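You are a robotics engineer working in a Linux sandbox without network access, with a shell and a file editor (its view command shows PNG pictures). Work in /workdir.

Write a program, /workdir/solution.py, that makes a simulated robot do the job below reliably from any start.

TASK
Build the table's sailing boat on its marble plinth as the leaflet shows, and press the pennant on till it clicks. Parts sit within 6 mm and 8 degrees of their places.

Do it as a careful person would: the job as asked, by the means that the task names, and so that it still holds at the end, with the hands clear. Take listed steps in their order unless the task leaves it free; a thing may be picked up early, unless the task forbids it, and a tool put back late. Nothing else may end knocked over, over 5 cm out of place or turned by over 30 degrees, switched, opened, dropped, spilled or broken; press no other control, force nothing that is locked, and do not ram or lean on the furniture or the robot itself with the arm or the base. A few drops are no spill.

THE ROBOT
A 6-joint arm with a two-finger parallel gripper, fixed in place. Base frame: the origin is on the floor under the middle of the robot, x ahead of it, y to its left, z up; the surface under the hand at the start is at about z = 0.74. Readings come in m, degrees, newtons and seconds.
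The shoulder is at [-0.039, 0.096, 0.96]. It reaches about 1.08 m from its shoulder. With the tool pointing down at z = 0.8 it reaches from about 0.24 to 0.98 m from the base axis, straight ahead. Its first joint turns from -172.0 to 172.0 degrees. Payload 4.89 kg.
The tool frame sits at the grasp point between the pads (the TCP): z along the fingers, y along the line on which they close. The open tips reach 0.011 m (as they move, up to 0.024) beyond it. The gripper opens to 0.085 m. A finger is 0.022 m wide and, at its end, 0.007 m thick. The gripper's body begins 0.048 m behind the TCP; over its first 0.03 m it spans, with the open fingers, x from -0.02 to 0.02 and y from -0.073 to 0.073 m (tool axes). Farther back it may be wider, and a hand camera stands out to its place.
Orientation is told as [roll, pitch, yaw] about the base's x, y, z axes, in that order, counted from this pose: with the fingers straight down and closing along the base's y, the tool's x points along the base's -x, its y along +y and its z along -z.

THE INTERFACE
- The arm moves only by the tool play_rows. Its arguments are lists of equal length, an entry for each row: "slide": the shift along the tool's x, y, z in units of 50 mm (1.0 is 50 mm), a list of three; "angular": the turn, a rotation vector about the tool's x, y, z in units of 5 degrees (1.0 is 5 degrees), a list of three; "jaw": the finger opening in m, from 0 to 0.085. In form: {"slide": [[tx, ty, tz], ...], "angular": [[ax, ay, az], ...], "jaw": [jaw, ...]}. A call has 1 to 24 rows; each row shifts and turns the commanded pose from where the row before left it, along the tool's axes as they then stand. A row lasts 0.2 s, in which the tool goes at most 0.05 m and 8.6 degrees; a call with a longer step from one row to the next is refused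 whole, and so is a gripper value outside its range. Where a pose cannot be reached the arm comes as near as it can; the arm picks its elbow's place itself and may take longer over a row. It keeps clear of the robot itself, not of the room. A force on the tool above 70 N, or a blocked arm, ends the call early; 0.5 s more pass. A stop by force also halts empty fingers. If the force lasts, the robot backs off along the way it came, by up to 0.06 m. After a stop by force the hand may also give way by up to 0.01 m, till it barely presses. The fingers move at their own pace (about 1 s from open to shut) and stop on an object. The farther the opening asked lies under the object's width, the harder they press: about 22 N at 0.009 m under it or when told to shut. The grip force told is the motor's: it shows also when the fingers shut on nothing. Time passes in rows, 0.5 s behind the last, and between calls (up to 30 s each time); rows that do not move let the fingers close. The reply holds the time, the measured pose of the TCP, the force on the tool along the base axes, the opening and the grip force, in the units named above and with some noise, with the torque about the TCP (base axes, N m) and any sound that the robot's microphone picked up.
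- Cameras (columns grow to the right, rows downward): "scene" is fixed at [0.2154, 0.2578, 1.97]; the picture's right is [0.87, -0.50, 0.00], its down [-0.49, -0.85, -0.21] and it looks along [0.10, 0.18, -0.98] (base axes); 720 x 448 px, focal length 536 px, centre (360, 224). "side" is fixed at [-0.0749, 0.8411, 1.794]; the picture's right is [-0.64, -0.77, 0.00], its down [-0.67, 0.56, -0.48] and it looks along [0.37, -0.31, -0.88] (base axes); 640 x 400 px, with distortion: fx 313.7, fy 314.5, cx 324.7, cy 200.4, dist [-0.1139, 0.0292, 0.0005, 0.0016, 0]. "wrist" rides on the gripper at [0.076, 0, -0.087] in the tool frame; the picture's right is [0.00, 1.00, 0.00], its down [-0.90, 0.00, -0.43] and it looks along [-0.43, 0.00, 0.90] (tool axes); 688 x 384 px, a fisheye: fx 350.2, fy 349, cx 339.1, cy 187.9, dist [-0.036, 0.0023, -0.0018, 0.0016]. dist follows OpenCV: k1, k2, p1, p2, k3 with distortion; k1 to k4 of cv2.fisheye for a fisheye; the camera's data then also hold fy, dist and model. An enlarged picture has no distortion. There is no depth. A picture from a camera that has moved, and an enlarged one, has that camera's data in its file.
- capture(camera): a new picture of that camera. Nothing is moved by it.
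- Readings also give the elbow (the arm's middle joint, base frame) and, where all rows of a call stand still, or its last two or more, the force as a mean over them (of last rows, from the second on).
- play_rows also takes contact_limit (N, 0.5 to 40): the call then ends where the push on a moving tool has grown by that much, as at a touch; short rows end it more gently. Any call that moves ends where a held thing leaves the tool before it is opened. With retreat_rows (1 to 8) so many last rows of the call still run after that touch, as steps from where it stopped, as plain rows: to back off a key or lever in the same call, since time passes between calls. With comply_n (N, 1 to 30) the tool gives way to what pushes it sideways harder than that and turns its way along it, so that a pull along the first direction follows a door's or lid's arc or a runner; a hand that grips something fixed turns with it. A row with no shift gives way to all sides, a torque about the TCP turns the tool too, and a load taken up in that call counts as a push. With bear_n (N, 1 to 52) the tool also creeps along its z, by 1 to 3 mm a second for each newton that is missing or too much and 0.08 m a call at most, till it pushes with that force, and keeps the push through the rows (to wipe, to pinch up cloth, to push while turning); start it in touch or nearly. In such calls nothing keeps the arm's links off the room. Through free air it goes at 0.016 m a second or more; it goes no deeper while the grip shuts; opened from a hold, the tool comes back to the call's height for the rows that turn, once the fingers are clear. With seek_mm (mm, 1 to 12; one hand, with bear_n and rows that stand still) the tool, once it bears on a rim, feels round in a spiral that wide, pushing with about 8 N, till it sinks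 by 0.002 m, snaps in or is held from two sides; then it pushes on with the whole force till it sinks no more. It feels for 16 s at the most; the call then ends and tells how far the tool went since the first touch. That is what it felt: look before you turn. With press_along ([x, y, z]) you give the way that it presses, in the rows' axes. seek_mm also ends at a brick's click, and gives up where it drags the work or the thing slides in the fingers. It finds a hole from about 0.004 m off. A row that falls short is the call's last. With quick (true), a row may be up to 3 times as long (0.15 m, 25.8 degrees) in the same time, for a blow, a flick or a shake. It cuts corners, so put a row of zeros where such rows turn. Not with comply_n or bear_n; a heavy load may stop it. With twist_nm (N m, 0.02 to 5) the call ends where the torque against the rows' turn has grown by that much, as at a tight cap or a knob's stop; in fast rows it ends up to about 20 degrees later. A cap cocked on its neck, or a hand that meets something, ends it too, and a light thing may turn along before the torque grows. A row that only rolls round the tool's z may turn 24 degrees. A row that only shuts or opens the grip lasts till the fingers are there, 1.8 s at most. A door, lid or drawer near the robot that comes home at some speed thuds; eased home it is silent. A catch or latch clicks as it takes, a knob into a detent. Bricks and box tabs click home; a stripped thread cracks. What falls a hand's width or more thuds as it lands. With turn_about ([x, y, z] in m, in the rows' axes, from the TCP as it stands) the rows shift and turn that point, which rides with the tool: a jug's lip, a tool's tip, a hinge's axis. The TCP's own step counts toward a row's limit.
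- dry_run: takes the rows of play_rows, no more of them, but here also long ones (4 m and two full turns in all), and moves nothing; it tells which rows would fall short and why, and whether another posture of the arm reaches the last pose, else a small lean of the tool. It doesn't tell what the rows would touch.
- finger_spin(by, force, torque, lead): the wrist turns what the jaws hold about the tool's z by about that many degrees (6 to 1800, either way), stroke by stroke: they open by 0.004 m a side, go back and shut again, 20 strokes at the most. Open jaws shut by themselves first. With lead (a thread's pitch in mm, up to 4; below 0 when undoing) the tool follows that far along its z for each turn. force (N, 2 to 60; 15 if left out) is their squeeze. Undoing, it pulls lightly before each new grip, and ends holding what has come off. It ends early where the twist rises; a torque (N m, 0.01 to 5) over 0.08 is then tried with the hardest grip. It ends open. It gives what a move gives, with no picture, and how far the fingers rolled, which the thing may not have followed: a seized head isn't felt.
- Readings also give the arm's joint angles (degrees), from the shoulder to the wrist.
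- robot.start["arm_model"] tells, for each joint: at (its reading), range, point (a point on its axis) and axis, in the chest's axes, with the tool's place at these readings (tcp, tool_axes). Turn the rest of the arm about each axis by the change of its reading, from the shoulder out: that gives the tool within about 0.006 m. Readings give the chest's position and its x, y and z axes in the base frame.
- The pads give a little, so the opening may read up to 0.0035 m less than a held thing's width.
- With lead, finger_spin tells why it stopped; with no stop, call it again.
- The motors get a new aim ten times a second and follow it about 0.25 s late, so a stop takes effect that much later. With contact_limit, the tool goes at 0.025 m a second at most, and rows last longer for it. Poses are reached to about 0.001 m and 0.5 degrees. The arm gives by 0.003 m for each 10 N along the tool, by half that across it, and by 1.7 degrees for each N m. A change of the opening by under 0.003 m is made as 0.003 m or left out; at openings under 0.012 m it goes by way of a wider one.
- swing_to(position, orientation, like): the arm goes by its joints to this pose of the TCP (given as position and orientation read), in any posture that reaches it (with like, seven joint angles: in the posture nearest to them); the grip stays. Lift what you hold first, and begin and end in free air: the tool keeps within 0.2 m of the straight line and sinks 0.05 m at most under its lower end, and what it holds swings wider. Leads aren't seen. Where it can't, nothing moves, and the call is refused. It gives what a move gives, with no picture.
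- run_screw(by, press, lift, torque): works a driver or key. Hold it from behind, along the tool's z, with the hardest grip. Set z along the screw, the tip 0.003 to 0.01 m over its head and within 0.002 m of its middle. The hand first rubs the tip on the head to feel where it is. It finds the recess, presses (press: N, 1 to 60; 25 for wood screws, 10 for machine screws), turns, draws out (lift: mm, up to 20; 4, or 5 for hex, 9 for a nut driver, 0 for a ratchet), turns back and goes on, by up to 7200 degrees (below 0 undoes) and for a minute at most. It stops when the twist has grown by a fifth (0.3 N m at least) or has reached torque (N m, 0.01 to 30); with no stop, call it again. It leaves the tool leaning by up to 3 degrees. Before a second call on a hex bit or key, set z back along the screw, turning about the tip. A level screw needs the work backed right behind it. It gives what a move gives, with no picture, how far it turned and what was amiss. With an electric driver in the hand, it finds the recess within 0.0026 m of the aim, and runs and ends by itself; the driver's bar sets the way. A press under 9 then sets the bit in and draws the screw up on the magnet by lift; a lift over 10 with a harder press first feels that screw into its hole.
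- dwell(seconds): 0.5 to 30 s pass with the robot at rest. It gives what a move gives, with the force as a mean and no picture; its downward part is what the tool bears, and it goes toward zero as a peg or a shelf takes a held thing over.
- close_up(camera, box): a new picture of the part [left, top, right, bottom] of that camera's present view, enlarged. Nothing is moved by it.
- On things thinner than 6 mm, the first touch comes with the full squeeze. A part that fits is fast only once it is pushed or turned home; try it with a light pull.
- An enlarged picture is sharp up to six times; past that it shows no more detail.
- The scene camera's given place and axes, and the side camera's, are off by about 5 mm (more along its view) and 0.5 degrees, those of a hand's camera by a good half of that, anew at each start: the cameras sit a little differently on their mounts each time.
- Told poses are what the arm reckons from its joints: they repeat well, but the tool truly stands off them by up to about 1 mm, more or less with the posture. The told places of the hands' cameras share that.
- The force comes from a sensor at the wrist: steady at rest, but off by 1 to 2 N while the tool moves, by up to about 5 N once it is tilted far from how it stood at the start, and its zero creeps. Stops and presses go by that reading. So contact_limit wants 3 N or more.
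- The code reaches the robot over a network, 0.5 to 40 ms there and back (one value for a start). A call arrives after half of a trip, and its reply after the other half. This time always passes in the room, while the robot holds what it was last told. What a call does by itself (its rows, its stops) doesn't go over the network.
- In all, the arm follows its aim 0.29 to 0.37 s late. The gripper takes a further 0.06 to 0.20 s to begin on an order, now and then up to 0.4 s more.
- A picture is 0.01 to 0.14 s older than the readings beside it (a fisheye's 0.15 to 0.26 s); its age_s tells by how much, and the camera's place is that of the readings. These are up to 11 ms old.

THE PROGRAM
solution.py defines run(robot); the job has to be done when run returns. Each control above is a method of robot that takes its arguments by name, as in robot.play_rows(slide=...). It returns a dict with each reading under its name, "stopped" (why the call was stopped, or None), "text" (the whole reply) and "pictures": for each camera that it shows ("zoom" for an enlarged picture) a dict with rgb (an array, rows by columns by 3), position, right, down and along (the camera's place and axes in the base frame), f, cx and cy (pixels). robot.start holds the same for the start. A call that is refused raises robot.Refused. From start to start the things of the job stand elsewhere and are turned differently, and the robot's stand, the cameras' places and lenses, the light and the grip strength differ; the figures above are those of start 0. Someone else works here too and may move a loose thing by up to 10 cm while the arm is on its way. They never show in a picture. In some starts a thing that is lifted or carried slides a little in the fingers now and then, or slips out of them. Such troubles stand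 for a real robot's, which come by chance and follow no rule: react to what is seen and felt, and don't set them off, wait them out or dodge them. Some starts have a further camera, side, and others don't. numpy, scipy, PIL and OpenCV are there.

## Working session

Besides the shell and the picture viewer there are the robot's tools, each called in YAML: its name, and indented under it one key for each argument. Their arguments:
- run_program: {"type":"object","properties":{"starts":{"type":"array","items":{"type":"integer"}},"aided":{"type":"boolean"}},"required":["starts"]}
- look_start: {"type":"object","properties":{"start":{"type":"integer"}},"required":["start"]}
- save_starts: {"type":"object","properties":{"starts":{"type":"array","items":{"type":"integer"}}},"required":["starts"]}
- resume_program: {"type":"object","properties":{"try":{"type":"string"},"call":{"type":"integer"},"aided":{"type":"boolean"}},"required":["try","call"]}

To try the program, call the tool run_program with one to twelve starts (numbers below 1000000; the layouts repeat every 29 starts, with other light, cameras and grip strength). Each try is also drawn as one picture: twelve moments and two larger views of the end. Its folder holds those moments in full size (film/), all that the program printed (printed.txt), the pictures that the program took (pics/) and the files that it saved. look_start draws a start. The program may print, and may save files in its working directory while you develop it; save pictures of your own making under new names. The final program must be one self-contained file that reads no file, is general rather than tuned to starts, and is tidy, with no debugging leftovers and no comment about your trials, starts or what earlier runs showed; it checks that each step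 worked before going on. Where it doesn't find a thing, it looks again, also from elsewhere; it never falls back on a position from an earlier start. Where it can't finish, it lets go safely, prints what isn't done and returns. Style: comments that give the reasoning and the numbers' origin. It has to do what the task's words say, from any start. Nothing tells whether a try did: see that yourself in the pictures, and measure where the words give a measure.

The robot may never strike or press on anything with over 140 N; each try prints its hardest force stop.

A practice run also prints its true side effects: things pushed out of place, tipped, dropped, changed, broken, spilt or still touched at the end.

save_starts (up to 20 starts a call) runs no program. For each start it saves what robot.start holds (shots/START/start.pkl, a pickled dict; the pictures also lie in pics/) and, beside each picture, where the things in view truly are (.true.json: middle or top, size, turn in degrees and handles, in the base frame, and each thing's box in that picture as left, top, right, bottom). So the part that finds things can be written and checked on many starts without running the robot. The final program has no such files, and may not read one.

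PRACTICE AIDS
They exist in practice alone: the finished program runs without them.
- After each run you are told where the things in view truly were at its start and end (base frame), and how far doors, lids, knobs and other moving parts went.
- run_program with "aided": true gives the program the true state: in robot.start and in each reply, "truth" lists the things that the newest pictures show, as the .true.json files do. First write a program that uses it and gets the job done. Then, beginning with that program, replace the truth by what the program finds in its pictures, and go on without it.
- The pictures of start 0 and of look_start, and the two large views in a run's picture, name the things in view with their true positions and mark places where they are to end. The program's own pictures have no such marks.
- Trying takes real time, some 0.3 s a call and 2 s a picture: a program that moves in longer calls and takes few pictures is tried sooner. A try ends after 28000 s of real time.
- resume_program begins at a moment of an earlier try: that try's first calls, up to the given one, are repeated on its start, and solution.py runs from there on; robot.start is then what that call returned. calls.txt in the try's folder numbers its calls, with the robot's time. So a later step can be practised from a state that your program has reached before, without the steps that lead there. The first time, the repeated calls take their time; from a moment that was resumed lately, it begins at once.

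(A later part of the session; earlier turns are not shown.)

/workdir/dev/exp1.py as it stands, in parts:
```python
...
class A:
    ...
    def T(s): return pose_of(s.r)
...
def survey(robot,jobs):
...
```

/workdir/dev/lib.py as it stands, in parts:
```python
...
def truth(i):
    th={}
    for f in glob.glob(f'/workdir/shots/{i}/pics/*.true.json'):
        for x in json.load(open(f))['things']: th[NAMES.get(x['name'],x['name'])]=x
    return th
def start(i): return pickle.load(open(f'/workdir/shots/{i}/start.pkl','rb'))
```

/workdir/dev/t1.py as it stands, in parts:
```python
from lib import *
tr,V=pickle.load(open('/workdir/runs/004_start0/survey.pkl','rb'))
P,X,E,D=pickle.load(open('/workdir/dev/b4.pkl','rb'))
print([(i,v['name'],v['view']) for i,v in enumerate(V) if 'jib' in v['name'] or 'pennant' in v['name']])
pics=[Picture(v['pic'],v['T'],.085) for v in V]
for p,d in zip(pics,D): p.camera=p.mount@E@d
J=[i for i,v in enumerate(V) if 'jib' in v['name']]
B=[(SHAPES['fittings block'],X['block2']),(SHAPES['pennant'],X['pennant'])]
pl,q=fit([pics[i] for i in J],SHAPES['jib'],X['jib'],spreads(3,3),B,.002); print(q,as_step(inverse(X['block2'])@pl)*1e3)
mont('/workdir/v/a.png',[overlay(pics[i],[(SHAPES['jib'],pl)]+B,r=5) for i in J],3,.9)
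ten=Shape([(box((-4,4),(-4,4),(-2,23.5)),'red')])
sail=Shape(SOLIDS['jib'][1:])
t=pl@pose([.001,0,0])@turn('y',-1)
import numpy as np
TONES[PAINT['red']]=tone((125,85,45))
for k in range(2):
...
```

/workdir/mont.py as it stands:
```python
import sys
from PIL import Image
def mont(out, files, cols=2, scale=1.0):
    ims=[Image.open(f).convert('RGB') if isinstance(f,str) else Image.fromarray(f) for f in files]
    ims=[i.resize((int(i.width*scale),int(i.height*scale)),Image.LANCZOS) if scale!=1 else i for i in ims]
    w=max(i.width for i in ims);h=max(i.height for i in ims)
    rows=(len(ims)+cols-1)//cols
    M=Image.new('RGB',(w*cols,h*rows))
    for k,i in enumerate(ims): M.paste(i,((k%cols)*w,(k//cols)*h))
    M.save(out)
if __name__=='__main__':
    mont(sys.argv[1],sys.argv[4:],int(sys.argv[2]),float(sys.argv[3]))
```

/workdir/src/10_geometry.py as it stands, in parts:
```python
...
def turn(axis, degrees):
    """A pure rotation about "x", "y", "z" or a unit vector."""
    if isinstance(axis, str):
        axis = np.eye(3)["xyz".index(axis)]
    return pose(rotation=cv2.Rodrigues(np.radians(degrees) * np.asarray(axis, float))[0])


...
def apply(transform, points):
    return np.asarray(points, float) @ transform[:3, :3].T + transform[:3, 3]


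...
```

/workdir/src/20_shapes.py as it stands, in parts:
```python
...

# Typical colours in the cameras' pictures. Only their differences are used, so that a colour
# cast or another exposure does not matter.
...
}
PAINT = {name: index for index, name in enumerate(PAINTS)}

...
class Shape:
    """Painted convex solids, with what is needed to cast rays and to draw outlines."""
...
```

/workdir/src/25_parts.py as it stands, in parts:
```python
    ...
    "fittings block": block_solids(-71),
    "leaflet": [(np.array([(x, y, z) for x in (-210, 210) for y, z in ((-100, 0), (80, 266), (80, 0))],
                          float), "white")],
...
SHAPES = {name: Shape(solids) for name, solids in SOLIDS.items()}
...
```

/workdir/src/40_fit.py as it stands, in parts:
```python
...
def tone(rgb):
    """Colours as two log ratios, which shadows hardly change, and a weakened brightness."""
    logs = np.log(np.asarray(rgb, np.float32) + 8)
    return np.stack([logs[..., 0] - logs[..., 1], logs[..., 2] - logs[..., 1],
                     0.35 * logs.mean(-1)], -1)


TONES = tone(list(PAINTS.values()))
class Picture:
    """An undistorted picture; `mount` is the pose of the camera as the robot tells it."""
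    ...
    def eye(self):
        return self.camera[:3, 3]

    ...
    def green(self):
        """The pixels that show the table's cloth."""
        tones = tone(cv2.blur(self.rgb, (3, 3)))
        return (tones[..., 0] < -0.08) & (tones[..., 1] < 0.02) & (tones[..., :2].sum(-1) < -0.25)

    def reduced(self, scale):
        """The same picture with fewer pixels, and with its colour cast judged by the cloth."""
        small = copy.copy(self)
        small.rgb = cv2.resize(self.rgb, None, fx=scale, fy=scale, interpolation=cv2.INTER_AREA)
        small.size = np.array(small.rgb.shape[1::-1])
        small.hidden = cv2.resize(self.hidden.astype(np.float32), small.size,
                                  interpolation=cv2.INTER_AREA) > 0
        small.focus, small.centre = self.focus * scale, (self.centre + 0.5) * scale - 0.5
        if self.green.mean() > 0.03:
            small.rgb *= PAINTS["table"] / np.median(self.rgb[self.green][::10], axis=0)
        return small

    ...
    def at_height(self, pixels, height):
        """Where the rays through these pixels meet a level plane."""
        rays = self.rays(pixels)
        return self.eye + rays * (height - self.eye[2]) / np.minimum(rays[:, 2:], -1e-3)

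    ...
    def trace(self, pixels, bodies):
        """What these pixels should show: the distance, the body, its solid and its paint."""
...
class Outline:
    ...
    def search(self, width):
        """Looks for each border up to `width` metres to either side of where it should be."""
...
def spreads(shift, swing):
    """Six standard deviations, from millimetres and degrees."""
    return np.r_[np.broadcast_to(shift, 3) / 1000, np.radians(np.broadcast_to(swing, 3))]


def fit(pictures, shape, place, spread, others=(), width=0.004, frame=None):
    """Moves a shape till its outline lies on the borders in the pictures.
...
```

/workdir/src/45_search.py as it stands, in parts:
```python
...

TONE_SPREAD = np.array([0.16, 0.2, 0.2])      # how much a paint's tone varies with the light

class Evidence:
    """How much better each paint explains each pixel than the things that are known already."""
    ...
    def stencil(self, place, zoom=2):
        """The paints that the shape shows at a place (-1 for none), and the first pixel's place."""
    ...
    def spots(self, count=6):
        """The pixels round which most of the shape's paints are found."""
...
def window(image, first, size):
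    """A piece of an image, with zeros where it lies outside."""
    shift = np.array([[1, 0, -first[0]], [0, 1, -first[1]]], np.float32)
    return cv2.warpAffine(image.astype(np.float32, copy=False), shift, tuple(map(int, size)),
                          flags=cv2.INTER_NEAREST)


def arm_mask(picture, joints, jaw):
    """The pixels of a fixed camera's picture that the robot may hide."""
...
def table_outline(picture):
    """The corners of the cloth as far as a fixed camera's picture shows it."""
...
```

View /workdir/v/a.png

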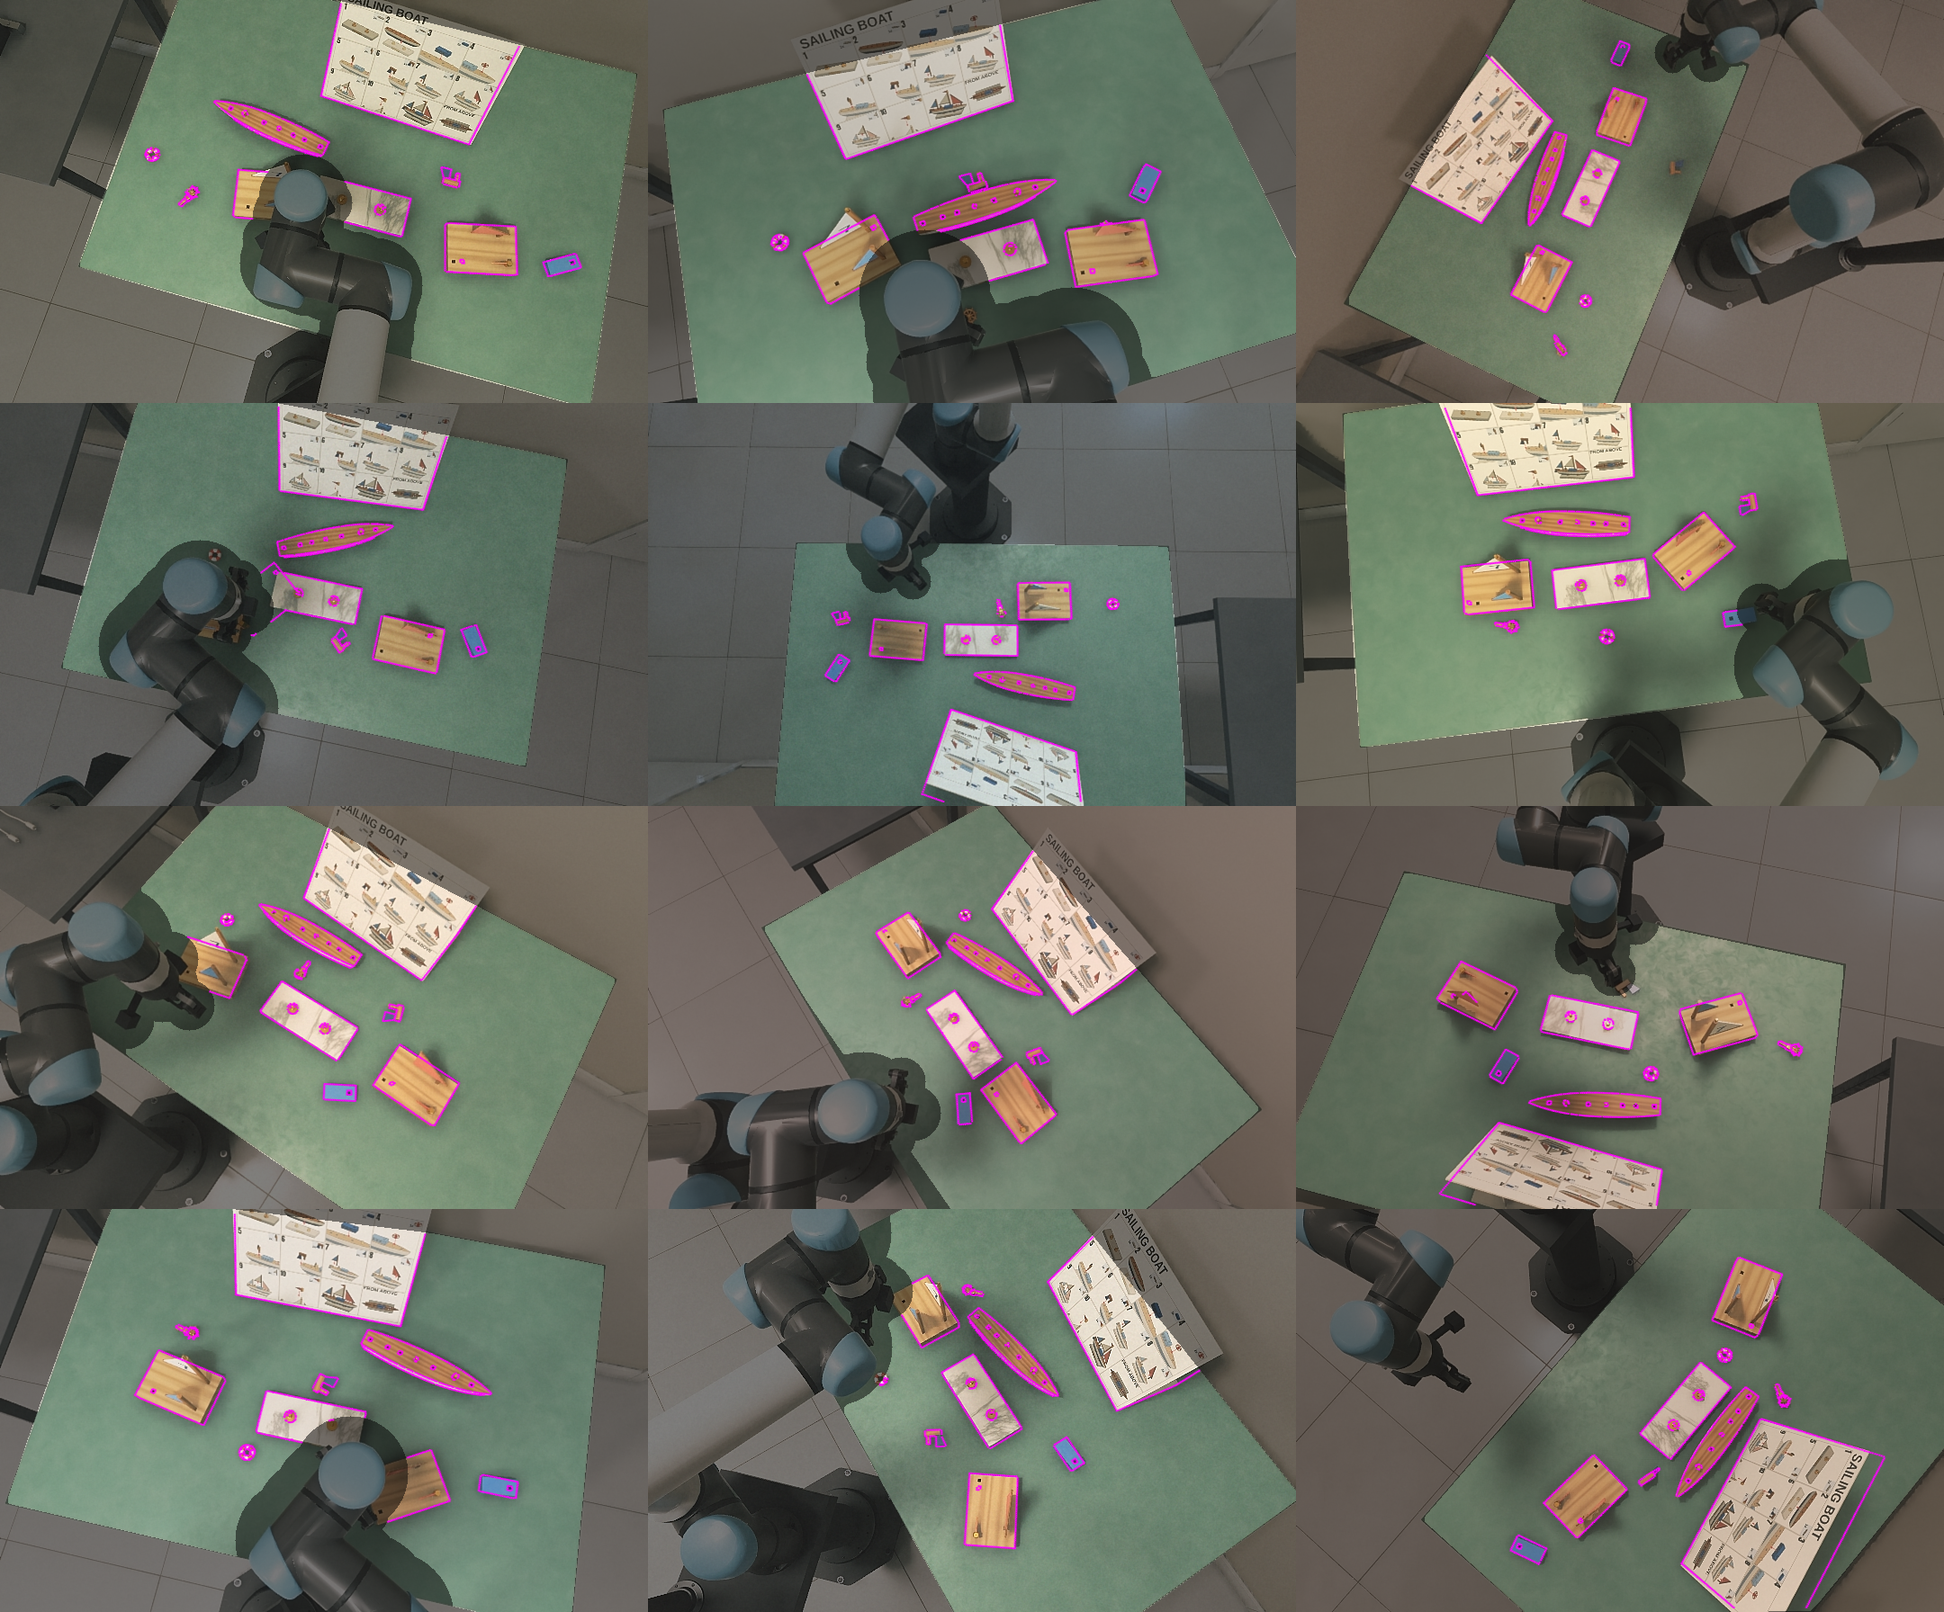

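```bash
cd /workdir && python - <<'E'
s=open('/workdir/src/40_fit.py').read()
old=s[s.index("        if self.green.mean() > 0.03:"):s.index("        return small")]
s=s.replace(old,'''        green = self.green & ~self.hidden
        if green.mean() > 0.03:       # shadows and glare are local, so the cloth nearby counts most
            cloth = cv2.resize(np.dstack([self.rgb * green[..., None], green]), (36, 36),
                               interpolation=cv2.INTER_AREA)
            cloth = cv2.GaussianBlur(cloth, (0, 0), 1.5) + 0.05 * cloth.mean((0, 1))
            small.rgb *= PAINTS["table"] / cv2.resize(cloth[..., :3] / cloth[..., 3:], small.size)
''')
open('/workdir/src/40_fit.py','w').write(s)
E
cat > dev/t4.py <<'E'
from lib import *
def q6(s): return np.delete(s['joint angles'],2)
D={}; L={}
for i in range(20):
    s=start(i); th=truth(i); p=Picture(s['pictures']['scene']); p.hidden=arm_mask(p,q6(s),.085); arm=p.hidden.copy()
    tb=table_outline(p); m=np.zeros(p.hidden.shape,np.uint8); cv2.fillConvexPoly(m,tb,1); p.hidden|=m==0
    known=[]
    for name in ('leaflet','hull','plinth','sail block','fittings block','cabin','lifebuoy','rudder','wheel'):
        sh=SHAPES[name]; ev=Evidence(p,sh,known,p.eye[2]-TABLE); res=[]
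        for px in ev.spots(6 if sh.radius<.1 else 3):
            spot=ev.picture.at_height([px],TABLE+.01 if name!='leaflet' else .85)[0]; spot[2]=TABLE
            res.append(ev.search(spot,RESTS[name][:3 if name=='rudder' else 1],sh.radius*.6,15)[0])
        res.sort(key=lambda r:-r[0]); pl=res[0][1]
        if sh.radius>.1:
            spot=apply(pl,sh.middle); spot[2]=TABLE; pl=ev.search(spot,RESTS[name][:1],sh.radius*.2,5)[0][1]
            pl,q=fit([p],sh,pl,spreads((10,10,.1),(.01,.01,5)),known,.012)
        known.append((sh,pl)); c=apply(pl,sh.middle); t=th.get(name)
        if name=='leaflet':
            h=p.hidden; p.hidden=arm; r=[]
            for d in range(100,200,10):
                S=Shape([(np.array([(x,y,z) for x in(-210,210) for y,z in((-100,0),(-100+d,265),(-100+d-30,0))],float),'white')])
                r.append(fit([p],S,pl,spreads((10,10,.1),(.01,.01,5)),[],.016)[1])
            p.hidden=h; print(i,np.round(r,2))
        if (t and np.linalg.norm(c[:2]-t['centre'][:2])<.025) or (sh.radius>.1 and q>.4):
            big=Evidence(p,SHAPES['lifebuoy'],[],1.2); paints,first=big.stencil(pl); T=tone(big.picture.rgb)
            for k in np.unique(paints[paints>=0]):
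                m=(paints==k)&(window(big.seen,first,paints.shape[::-1])>0)
                if m.sum()>12: D.setdefault((name[:6] if 'block' not in name else 'block',list(PAINTS)[k]),[]).append([np.median(window(T[...,c],first,paints.shape[::-1])[m]) for c in range(3)])
for k,v in D.items(): print(k,len(v),'model',TONES[PAINT[k[1]]],'mean',np.median(v,0),'lo',np.min(v,0),'hi',np.max(v,0))
E
cd dev && python t4.py
```

```text
0 [0.45 0.48 0.55 0.66 0.7  0.67 0.5  0.51 0.52 0.52]
1 [0.45 0.47 0.58 0.59 0.66 0.69 0.6  0.54 0.54 0.56]
2 [0.47 0.5  0.54 0.57 0.63 0.83 0.51 0.46 0.44 0.42]
3 [0.41 0.45 0.51 0.61 0.76 0.89 0.89 0.82 0.75 0.72]
4 [0.52 0.55 0.59 0.63 0.71 0.77 0.79 0.7  0.69 0.7 ]
5 [0.68 0.71 0.78 0.86 0.95 0.95 0.78 0.71 0.69 0.68]
6 [0.48 0.5  0.54 0.56 0.63 0.64 0.6  0.57 0.54 0.53]
7 [0.41 0.4  0.42 0.4  0.4  0.43 0.45 0.5  0.51 0.47]
8 [0.45 0.52 0.51 0.54 0.59 0.72 0.65 0.58 0.6  0.61]
9 [0.54 0.57 0.63 0.68 0.74 0.93 0.94 0.92 0.85 0.8 ]
10 [0.38 0.39 0.4  0.4  0.4  0.43 0.47 0.48 0.45 0.43]
11 [0.43 0.49 0.53 0.59 0.61 0.83 0.51 0.51 0.47 0.42]
12 [0.45 0.45 0.5  0.5  0.52 0.51 0.44 0.4  0.36 0.35]
13 [0.75 0.78 0.8  0.86 0.92 0.92 0.81 0.73 0.72 0.71]
14 [0.32 0.31 0.32 0.29 0.34 0.51 0.47 0.39 0.35 0.33]
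15 [0.47 0.48 0.6  0.58 0.63 0.56 0.45 0.43 0.38 0.25]
16 [0.57 0.61 0.69 0.66 0.6  0.55 0.56 0.58 0.59 0.59]
17 [0.5  0.52 0.54 0.58 0.56 0.65 0.47 0.48 0.48 0.48]
18 [0.39 0.46 0.45 0.48 0.51 0.86 0.6  0.55 0.51 0.51]
19 [0.4  0.41 0.4  0.46 0.5  0.67 0.52 0.51 0.46 0.43]
('leafle', 'red') 20 model [ 0.859 -0.206  1.635] mean [-0.032 -0.154  1.924] lo [-0.065 -0.19   1.846] hi [-0.008 -0.137  1.966]
('leafle', 'white') 20 model [ 0.013 -0.055  1.888] mean [-0.038 -0.149  1.932] lo [-0.07  -0.185  1.865] hi [-0.018 -0.136  1.967]
('hull', 'red') 20 model [ 0.859 -0.206  1.635] mean [ 0.252 -0.458  1.773] lo [ 0.203 -0.479  1.744] hi [ 0.272 -0.371  1.794]
('hull', 'white') 20 model [ 0.013 -0.055  1.888] mean [ 0.253 -0.458  1.769] lo [ 0.202 -0.474  1.74 ] hi [ 0.267 -0.374  1.794]
('plinth', 'red') 19 model [ 0.859 -0.206  1.635] mean [-0.042 -0.163  1.917] lo [-0.097 -0.211  1.873] hi [-0.019 -0.123  1.936]
('plinth', 'white') 19 model [ 0.013 -0.055  1.888] mean [-0.042 -0.16   1.917] lo [-0.097 -0.209  1.876] hi [-0.018 -0.123  1.935]
('block', 'red') 37 model [ 0.859 -0.206  1.635] mean [ 0.129 -0.45   1.82 ] lo [-0.015 -0.473  1.728] hi [ 0.167 -0.162  1.856]
('block', 'white') 37 model [ 0.013 -0.055  1.888] mean [ 0.131 -0.456  1.822] lo [-0.048 -0.473  1.735] hi [ 0.165 -0.081  1.856]
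('cabin', 'red') 18 model [ 0.859 -0.206  1.635] mean [-0.424  0.165  1.768] lo [-0.451  0.102  1.642] hi [-0.331  0.183  1.779]
('cabin', 'white') 18 model [ 0.013 -0.055  1.888] mean [-0.42   0.166  1.768] lo [-0.461  0.107  1.673] hi [-0.332  0.182  1.779]
('lifebu', 'red') 16 model [ 0.859 -0.206  1.635] mean [ 0.304 -0.225  1.724] lo [ 0.182 -0.254  1.658] hi [ 0.451 -0.204  1.756]
('lifebu', 'white') 16 model [ 0.013 -0.055  1.888] mean [-0.029 -0.147  1.901] lo [-0.076 -0.176  1.876] hi [ 0.005 -0.1    1.934]
('rudder', 'red') 16 model [ 0.859 -0.206  1.635] mean [ 0.213 -0.423  1.752] lo [-0.204 -0.483  1.682] hi [ 0.247 -0.227  1.767]
('rudder', 'white') 16 model [ 0.013 -0.055  1.888] mean [ 0.162 -0.383  1.742] lo [-0.196 -0.471  1.696] hi [ 0.234 -0.234  1.772]
('wheel', 'red') 14 model [ 0.859 -0.206  1.635] mean [ 0.004 -0.365  1.686] lo [-0.22  -0.538  1.64 ] hi [ 0.157 -0.22   1.727]
('wheel', 'white') 14 model [ 0.013 -0.055  1.888] mean [-0.032 -0.32   1.688] lo [-0.206 -0.505  1.666] hi [ 0.176 -0.229  1.751]
```

```bash
cd /workdir && python - <<'E'
s=open('/workdir/src/25_parts.py').read()
old=s[s.index('    "leaflet": [('):s.index('}\nSHAPES')]
s=s.replace(old,'''    "leaflet": [(np.vstack([box((-210, 210), (-97, 50), (0,)), box((-210, 210), (53,), (265,)),
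                            box((-130, 130), (97,), (0,))]), "white")],
''')
open('/workdir/src/25_parts.py','w').write(s)
s=open('/workdir/dev/t4.py').read()
s=s.replace("if name=='leaflet':\n","if 0:\n").replace("paints,first=big.stencil(pl)","big.shape=sh; paints,first=big.stencil(pl)").replace("big=Evidence(p,SHAPES['lifebuoy'],[],1.2);","big=BIG;").replace("    known=[]\n","    known=[]; BIG=Evidence(p,SHAPES['lifebuoy'],[],1.2)\n")
s+='''
tr,V=pickle.load(open('/workdir/runs/004_start0/survey.pkl','rb'))
P,X,E,D0=pickle.load(open('/workdir/dev/b4.pkl','rb')); D={}
N={'buoy':'lifebuoy','main':'main sail','block':'sail block','block2':'fittings block'}
B=[(SHAPES[N.get(k,k)],X[k]@(turn('z',45) if k=='buoy' else np.eye(4))) for k in X]
for v,d in zip(V,D0):
    p=Picture(v['pic'],v['T'],.085); p.camera=p.mount@E@d; p=p.reduced(.2); px=np.indices(p.size).T.reshape(-1,2); _,b,_,pa=p.trace(px,B+p.hand); T=tone(p.rgb).reshape(-1,3)
    for j,n in enumerate(X):
        for k in np.unique(pa[b==j]):
            m=(b==j)&(pa==k)
            if m.sum()>20: D.setdefault((n,list(PAINTS)[k]),[]).append(np.median(T[m],0))
print()
for k,v in sorted(D.items(),key=lambda a:a[0][1]): print(k,len(v),'model',TONES[PAINT[k[1]]],'mean',np.median(v,0),'lo',np.percentile(v,5,0),'hi',np.percentile(v,95,0))
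'''
open('/workdir/dev/t4.py','w').write(s)
E
cd dev && python t4.py
```

```text
('leafle', 'white') 20 model [ 0.013 -0.055  1.888] mean [-0.038 -0.145  1.933] lo [-0.071 -0.169  1.895] hi [-0.017 -0.105  1.959]
('hull', 'wood') 20 model [ 0.33  -0.484  1.726] mean [ 0.247 -0.443  1.767] lo [ 0.164 -0.46   1.746] hi [ 0.258 -0.364  1.779]
('hull', 'brass') 20 model [ 0.263 -0.801  1.705] mean [ 0.262 -0.546  1.722] lo [ 0.159 -0.586  1.688] hi [ 0.316 -0.472  1.761]
('hull', 'hole') 20 model [0.    0.065 1.441] mean [ 0.25  -0.395  1.572] lo [ 0.164 -0.463  1.464] hi [ 0.309 -0.339  1.639]
('hull', 'white') 18 model [ 0.013 -0.055  1.888] mean [-0.056 -0.193  1.906] lo [-0.084 -0.277  1.556] hi [-0.022 -0.17   1.939]
('plinth', 'brass') 19 model [ 0.263 -0.801  1.705] mean [ 0.168 -0.544  1.746] lo [-0.076 -0.594  1.716] hi [ 0.216 -0.254  1.935]
('plinth', 'marble') 19 model [ 0.031 -0.082  1.83 ] mean [-0.04  -0.169  1.906] lo [-0.093 -0.214  1.852] hi [-0.017 -0.134  1.924]
('block', 'pine') 38 model [ 0.231 -0.519  1.77 ] mean [ 0.123 -0.438  1.809] lo [ 0.05  -0.459  1.74 ] hi [ 0.167 -0.383  1.827]
('block', 'hole') 23 model [0.    0.065 1.441] mean [ 0.112 -0.449  1.82 ] lo [ 0.026 -0.575  1.578] hi [ 0.283 -0.369  1.863]
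('cabin', 'hole') 17 model [0.    0.065 1.441] mean [-0.413  0.18   1.556] lo [-0.457  0.081  1.501] hi [-0.277  0.218  1.703]
('cabin', 'blue') 19 model [-0.465  0.316  1.732] mean [-0.423  0.163  1.765] lo [-0.458  0.095  1.678] hi [-0.326  0.182  1.778]
('lifebu', 'red') 16 model [ 0.859 -0.206  1.635] mean [ 0.304 -0.225  1.724] lo [ 0.182 -0.254  1.658] hi [ 0.451 -0.204  1.756]
('lifebu', 'white') 16 model [ 0.013 -0.055  1.888] mean [-0.029 -0.147  1.901] lo [-0.076 -0.176  1.876] hi [ 0.005 -0.1    1.934]
('rudder', 'wood') 16 model [ 0.33  -0.484  1.726] mean [ 0.184 -0.407  1.751] lo [ 0.135 -0.434  1.733] hi [ 0.211 -0.348  1.78 ]
('rudder', 'navy') 16 model [-0.314  0.318  1.626] mean [-0.299  0.096  1.664] lo [-0.31  -0.124  1.593] hi [-0.256  0.128  1.683]
('wheel', 'wood') 14 model [ 0.33  -0.484  1.726] mean [ 0.133 -0.364  1.718] lo [ 0.05  -0.392  1.691] hi [ 0.16  -0.32   1.754]
('wheel', 'brass') 14 model [ 0.263 -0.801  1.705] mean [ 0.15  -0.488  1.72 ] lo [-0.023 -0.536  1.68 ] hi [ 0.214 -0.413  1.871]

('cabin', 'blue') 8 model [-0.465  0.316  1.732] mean [-0.442  0.148  1.74 ] lo [-0.465  0.115  1.667] hi [-0.359  0.163  1.82 ]
('mizzen', 'blue') 11 model [-0.465  0.316  1.732] mean [-0.368  0.074  1.799] lo [-0.412 -0.039  1.691] hi [-0.291  0.134  1.861]
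('wheel', 'brass') 9 model [ 0.263 -0.801  1.705] mean [-0.002 -0.55   1.673] lo [-0.051 -0.623  1.567] hi [ 0.097 -0.479  1.822]
('pennant', 'brass') 13 model [ 0.263 -0.801  1.705] mean [ 0.225 -0.575  1.678] lo [ 0.171 -0.746  1.584] hi [ 0.326 -0.458  1.79 ]
('plinth', 'brass') 13 model [ 0.263 -0.801  1.705] mean [ 0.174 -0.586  1.714] lo [ 0.132 -0.629  1.64 ] hi [ 0.202 -0.529  1.748]
('hull', 'brass') 9 model [ 0.263 -0.801  1.705] mean [ 0.281 -0.605  1.703] lo [ 0.19  -0.679  1.653] hi [ 0.308 -0.545  1.712]
('main', 'brass') 8 model [ 0.263 -0.801  1.705] mean [ 0.19  -0.625  1.712] lo [ 0.114 -0.631  1.67 ] hi [ 0.208 -0.592  1.803]
('cabin', 'hole') 5 model [0.    0.065 1.441] mean [-0.209  0.083  1.478] lo [-0.221 -0.044  1.47 ] hi [-0.155  0.086  1.512]
('hull', 'hole') 9 model [0.    0.065 1.441] mean [-0.061 -0.064  1.507] lo [-0.101 -0.24   1.479] hi [ 0.068 -0.022  1.609]
('block', 'hole') 4 model [0.    0.065 1.441] mean [ 0.101 -0.357  1.646] lo [ 0.005 -0.381  1.544] hi [ 0.105 -0.217  1.691]
('block2', 'hole') 3 model [0.    0.065 1.441] mean [ 0.025 -0.194  1.522] lo [ 0.002 -0.269  1.519] hi [ 0.051 -0.166  1.569]
('plinth', 'marble') 22 model [ 0.031 -0.082  1.83 ] mean [-0.047 -0.172  1.897] lo [-0.093 -0.212  1.736] hi [-0.022 -0.119  1.952]
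('rudder', 'navy') 9 model [-0.314  0.318  1.626] mean [-0.307  0.127  1.69 ] lo [-0.335 -0.01   1.672] hi [-0.202  0.176  1.794]
('hull', 'navy') 11 model [-0.314  0.318  1.626] mean [-0.229 -0.06   1.594] lo [-0.25  -0.121  1.529] hi [-0.201 -0.007  1.668]
('jib', 'orange') 8 model [ 0.574 -0.266  1.712] mean [ 0.427 -0.285  1.702] lo [ 0.369 -0.307  1.65 ] hi [ 0.468 -0.269  1.742]
('block', 'pine') 22 model [ 0.231 -0.519  1.77 ] mean [ 0.052 -0.407  1.783] lo [-0.014 -0.441  1.605] hi [ 0.13  -0.311  1.871]
('block2', 'pine') 14 model [ 0.231 -0.519  1.77 ] mean [ 0.136 -0.419  1.755] lo [ 0.101 -0.457  1.637] hi [ 0.164 -0.356  1.83 ]
('buoy', 'red') 2 model [ 0.859 -0.206  1.635] mean [-0.053 -0.135  1.875] lo [-0.06  -0.149  1.824] hi [-0.046 -0.121  1.927]
('pennant', 'red') 13 model [ 0.859 -0.206  1.635] mean [ 0.563 -0.263  1.639] lo [ 0.454 -0.281  1.526] hi [ 0.675 -0.169  1.793]
('buoy', 'white') 3 model [ 0.013 -0.055  1.888] mean [ 0.311 -0.203  1.708] lo [ 0.26  -0.226  1.698] hi [ 0.537 -0.202  1.734]
('hull', 'white') 16 model [ 0.013 -0.055  1.888] mean [-0.059 -0.187  1.917] lo [-0.21  -0.247  1.752] hi [-0.044 -0.145  1.953]
('main', 'white') 16 model [ 0.013 -0.055  1.888] mean [-0.055 -0.114  1.902] lo [-0.083 -0.248  1.822] hi [-0.044 -0.089  1.974]
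('wheel', 'wood') 12 model [ 0.33  -0.484  1.726] mean [ 0.158 -0.415  1.714] lo [ 0.054 -0.474  1.691] hi [ 0.172 -0.385  1.783]
('rudder', 'wood') 13 model [ 0.33  -0.484  1.726] mean [ 0.188 -0.435  1.735] lo [ 0.119 -0.475  1.656] hi [ 0.225 -0.354  1.803]
('jib', 'wood') 10 model [ 0.33  -0.484  1.726] mean [ 0.122 -0.295  1.709] lo [-0.263 -0.442  1.606] hi [ 0.272 -0.226  1.73 ]
('hull', 'wood') 19 model [ 0.33  -0.484  1.726] mean [ 0.195 -0.453  1.769] lo [ 0.127 -0.498  1.745] hi [ 0.222 -0.365  1.828]
('main', 'wood') 16 model [ 0.33  -0.484  1.726] mean [ 0.193 -0.433  1.701] lo [ 0.119 -0.459  1.633] hi [ 0.241 -0.337  1.778]
('mizzen', 'wood') 12 model [ 0.33  -0.484  1.726] mean [ 0.157 -0.396  1.673] lo [ 0.107 -0.421  1.576] hi [ 0.223 -0.325  1.72 ]
```

```bash
cd /workdir && python - <<'E'
import numpy as np
T=dict(wood=(0.19,-0.43,1.74),pine=(0.11,-0.43,1.79),brass=(0.19,-0.58,1.71),hole=(-0.08,-0.08,1.47),blue=(-0.42,0.14,1.76),navy=(-0.29,0.08,1.66),red=(0.5,-0.23,1.68),orange=(0.43,-0.285,1.70),white=(-0.045,-0.145,1.92),marble=(-0.045,-0.17,1.88),hand=(-0.12,-0.08,1.4))
o={}
for k,(a,b,c) in T.items():
    g=c/.35-(a+b)/3; o[k]=tuple(int(round(x)) for x in np.exp([g+a,g,g+b])-8)
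print(o)
s=open('/workdir/src/20_shapes.py').read()
old=s[s.index("# Typical colours"):s.index("PAINT = {")]
it=[('table',(112,150,118))]+list(o.items())
rows=[", ".join('"%s": %s'%kv for kv in it[i:i+3]) for i in range(0,12,3)]
s=s.replace(old,"# The paints' median colours in pictures that are balanced so that the cloth has its colour.\nPAINTS = {\n"+"".join("    "+r+",\n" for r in rows)+"}\n")
open('/workdir/src/20_shapes.py','w').write(s)
s=open('/workdir/src/45_search.py').read()
s=s.replace("[0.16, 0.2, 0.2]","[0.11, 0.12, 0.16]")
open('/workdir/src/45_search.py','w').write(s)
E
cd dev && python t3.py 2 8 10 11 12 13 14 15 16 17 18 19
```

```text
{'wood': (181, 148, 94), 'pine': (199, 177, 112), 'brass': (174, 143, 76), 'hole': (57, 62, 57), 'blue': (102, 160, 185), 'navy': (84, 115, 125), 'red': (175, 103, 80), 'orange': (180, 115, 84), 'white': (238, 249, 214), 'marble': (213, 223, 187), 'hand': (44, 50, 46)}
2 2.7s leaf e-1 p0.71 q0.95 r1.6 | hull e21 p0.52 q0.52 r5.4 | plin e-1 p0.68 q0.93 r464.1 | sail e603 p0.70 q0.77 r1.3 | fitt e4 p0.65 q0.75 r1.3 | cabi e5 p0.34 q0.00 r3.9 | life e4 p0.38 q0.00 r1.0 | rudd e4 p0.33 q0.00 r1.2 | whee e5 p0.45 q0.00 r1.0
8 2.8s leaf e-1 p0.60 q0.83 r1.3 | hull e9 p0.57 q0.81 r9.0 | plin e9 p0.49 q0.47 r1.4 | sail e999 p0.65 q0.64 r1.3 | fitt e999 p0.49 q0.40 r2.7 | cabi e7 p0.56 q0.00 r1.0 | life e9 p0.41 q0.00 r1.0 | rudd e444 p0.11 q0.00 r2.0 | whee e862 p0.05 q0.00 r1.0
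10 2.9s leaf e-1 p0.68 q0.70 r1.6 | hull e8 p0.59 q0.85 r3.5 | plin e6 p0.61 q0.65 r20.9 | sail e574 p0.72 q0.86 r1.8 | fitt e4 p0.61 q0.58 r2.2 | cabi e7 p0.64 q0.00 r1.1 | life e4 p0.47 q0.00 r3.1 | rudd e2 p0.50 q0.00 r1.0 | whee e8 p0.35 q0.00 r1.5
11 3.1s leaf e-1 p0.65 q0.83 r1.4 | hull e17 p0.62 q0.65 r5.1 | plin e-1 p0.68 q0.93 r486.9 | sail e999 p0.74 q0.86 r1.1 | fitt e999 p0.68 q0.82 r2.1 | cabi e16 p0.67 q0.00 r1.4 | life e20 p0.47 q0.00 r1.0 | rudd e16 p0.46 q0.00 r1.4 | whee e20 p0.47 q0.00 r1.0
12 3.0s leaf e-1 p0.73 q0.88 r1.4 | hull e330 p0.07 q0.06 r11.9 | plin e-1 p0.69 q0.90 r439.5 | sail e999 p0.68 q0.81 r1.1 | fitt e999 p0.22 q0.83 r157.4 | cabi e11 p0.52 q0.00 r1.6 | life e9 p0.51 q0.00 r1.0 | rudd e327 p0.26 q0.00 r1.4 | whee e192 p0.36 q0.00 r1.2
13 3.3s leaf e-1 p0.59 q0.95 r1.1 | hull e3 p0.70 q0.72 r3.5 | plin e-1 p0.63 q0.68 r17.9 | sail e614 p0.73 q0.50 r1.1 | fitt e3 p0.67 q0.52 r1.8 | cabi e3 p0.66 q0.00 r1.9 | life e3 p0.39 q0.00 r1.0 | rudd e4 p0.61 q0.00 r1.3 | whee e2 p0.48 q0.00 r1.3
14 3.3s leaf e-1 p0.68 q0.68 r2.4 | hull e7 p0.74 q0.82 r3.4 | plin e-1 p0.69 q0.75 r411.3 | sail e999 p0.71 q0.60 r1.5 | fitt e999 p0.64 q0.86 r1.9 | cabi e9 p0.62 q0.00 r1.8 | life e252 p0.15 q0.00 r1.1 | rudd e8 p0.59 q0.00 r1.8 | whee e6 p0.53 q0.00 r3.4
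15 3.7s leaf e-1 p0.69 q0.69 r1.4 | hull e8 p0.66 q0.92 r5.2 | plin e8 p0.54 q0.93 r7.0 | sail e582 p0.65 q0.51 r1.6 | fitt e6 p0.68 q0.53 r1.2 | cabi e8 p0.58 q0.00 r2.3 | life e266 p0.08 q0.00 r1.0 | rudd e6 p0.55 q0.00 r1.3 | whee e302 p0.10 q0.00 r1.1
16 3.0s leaf e-1 p0.71 q0.69 r1.9 | hull e388 p0.44 q0.36 r18.0 | plin e15 p0.68 q0.74 r445.7 | sail e642 p0.68 q0.86 r1.0 | fitt e14 p0.28 q0.74 r189.6 | cabi e109 p-0.41 q0.00 r-92.2 | life e423 p0.10 q0.00 r1.3 | rudd e311 p0.20 q0.00 r1.3 | whee e435 p0.38 q0.00 r1.2
17 3.2s leaf e-1 p0.72 q0.66 r1.6 | hull e3 p0.64 q0.85 r2.7 | plin e3 p0.61 q0.72 r1.9 | sail e4 p0.69 q0.77 r1.1 | fitt e7 p0.68 q0.55 r1.2 | cabi e6 p0.68 q0.00 r1.1 | life e5 p0.42 q0.00 r4.0 | rudd e4 p0.56 q0.00 r1.0 | whee e2 p0.40 q0.00 r1.2
18 3.2s leaf e-1 p0.72 q0.85 r1.1 | hull e32 p0.45 q0.50 r1.9 | plin e13 p0.68 q0.94 r480.9 | sail e999 p0.71 q0.86 r1.0 | fitt e999 p0.71 q0.74 r1.6 | cabi e11 p0.67 q0.00 r1.3 | life e13 p0.39 q0.00 r1.0 | rudd e13 p0.49 q0.00 r1.3 | whee e13 p0.46 q0.00 r1.1
19 3.0s leaf e-1 p0.69 q0.76 r2.2 | hull e11 p0.63 q0.77 r1.3 | plin e12 p0.59 q0.93 r49.0 | sail e599 p0.76 q0.88 r1.2 | fitt e16 p0.71 q0.85 r2.1 | cabi e8 p0.66 q0.00 r1.6 | life e14 p0.45 q0.00 r1.2 | rudd e11 p0.54 q0.00 r1.0 | whee e12 p0.36 q0.00 r1.2
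```

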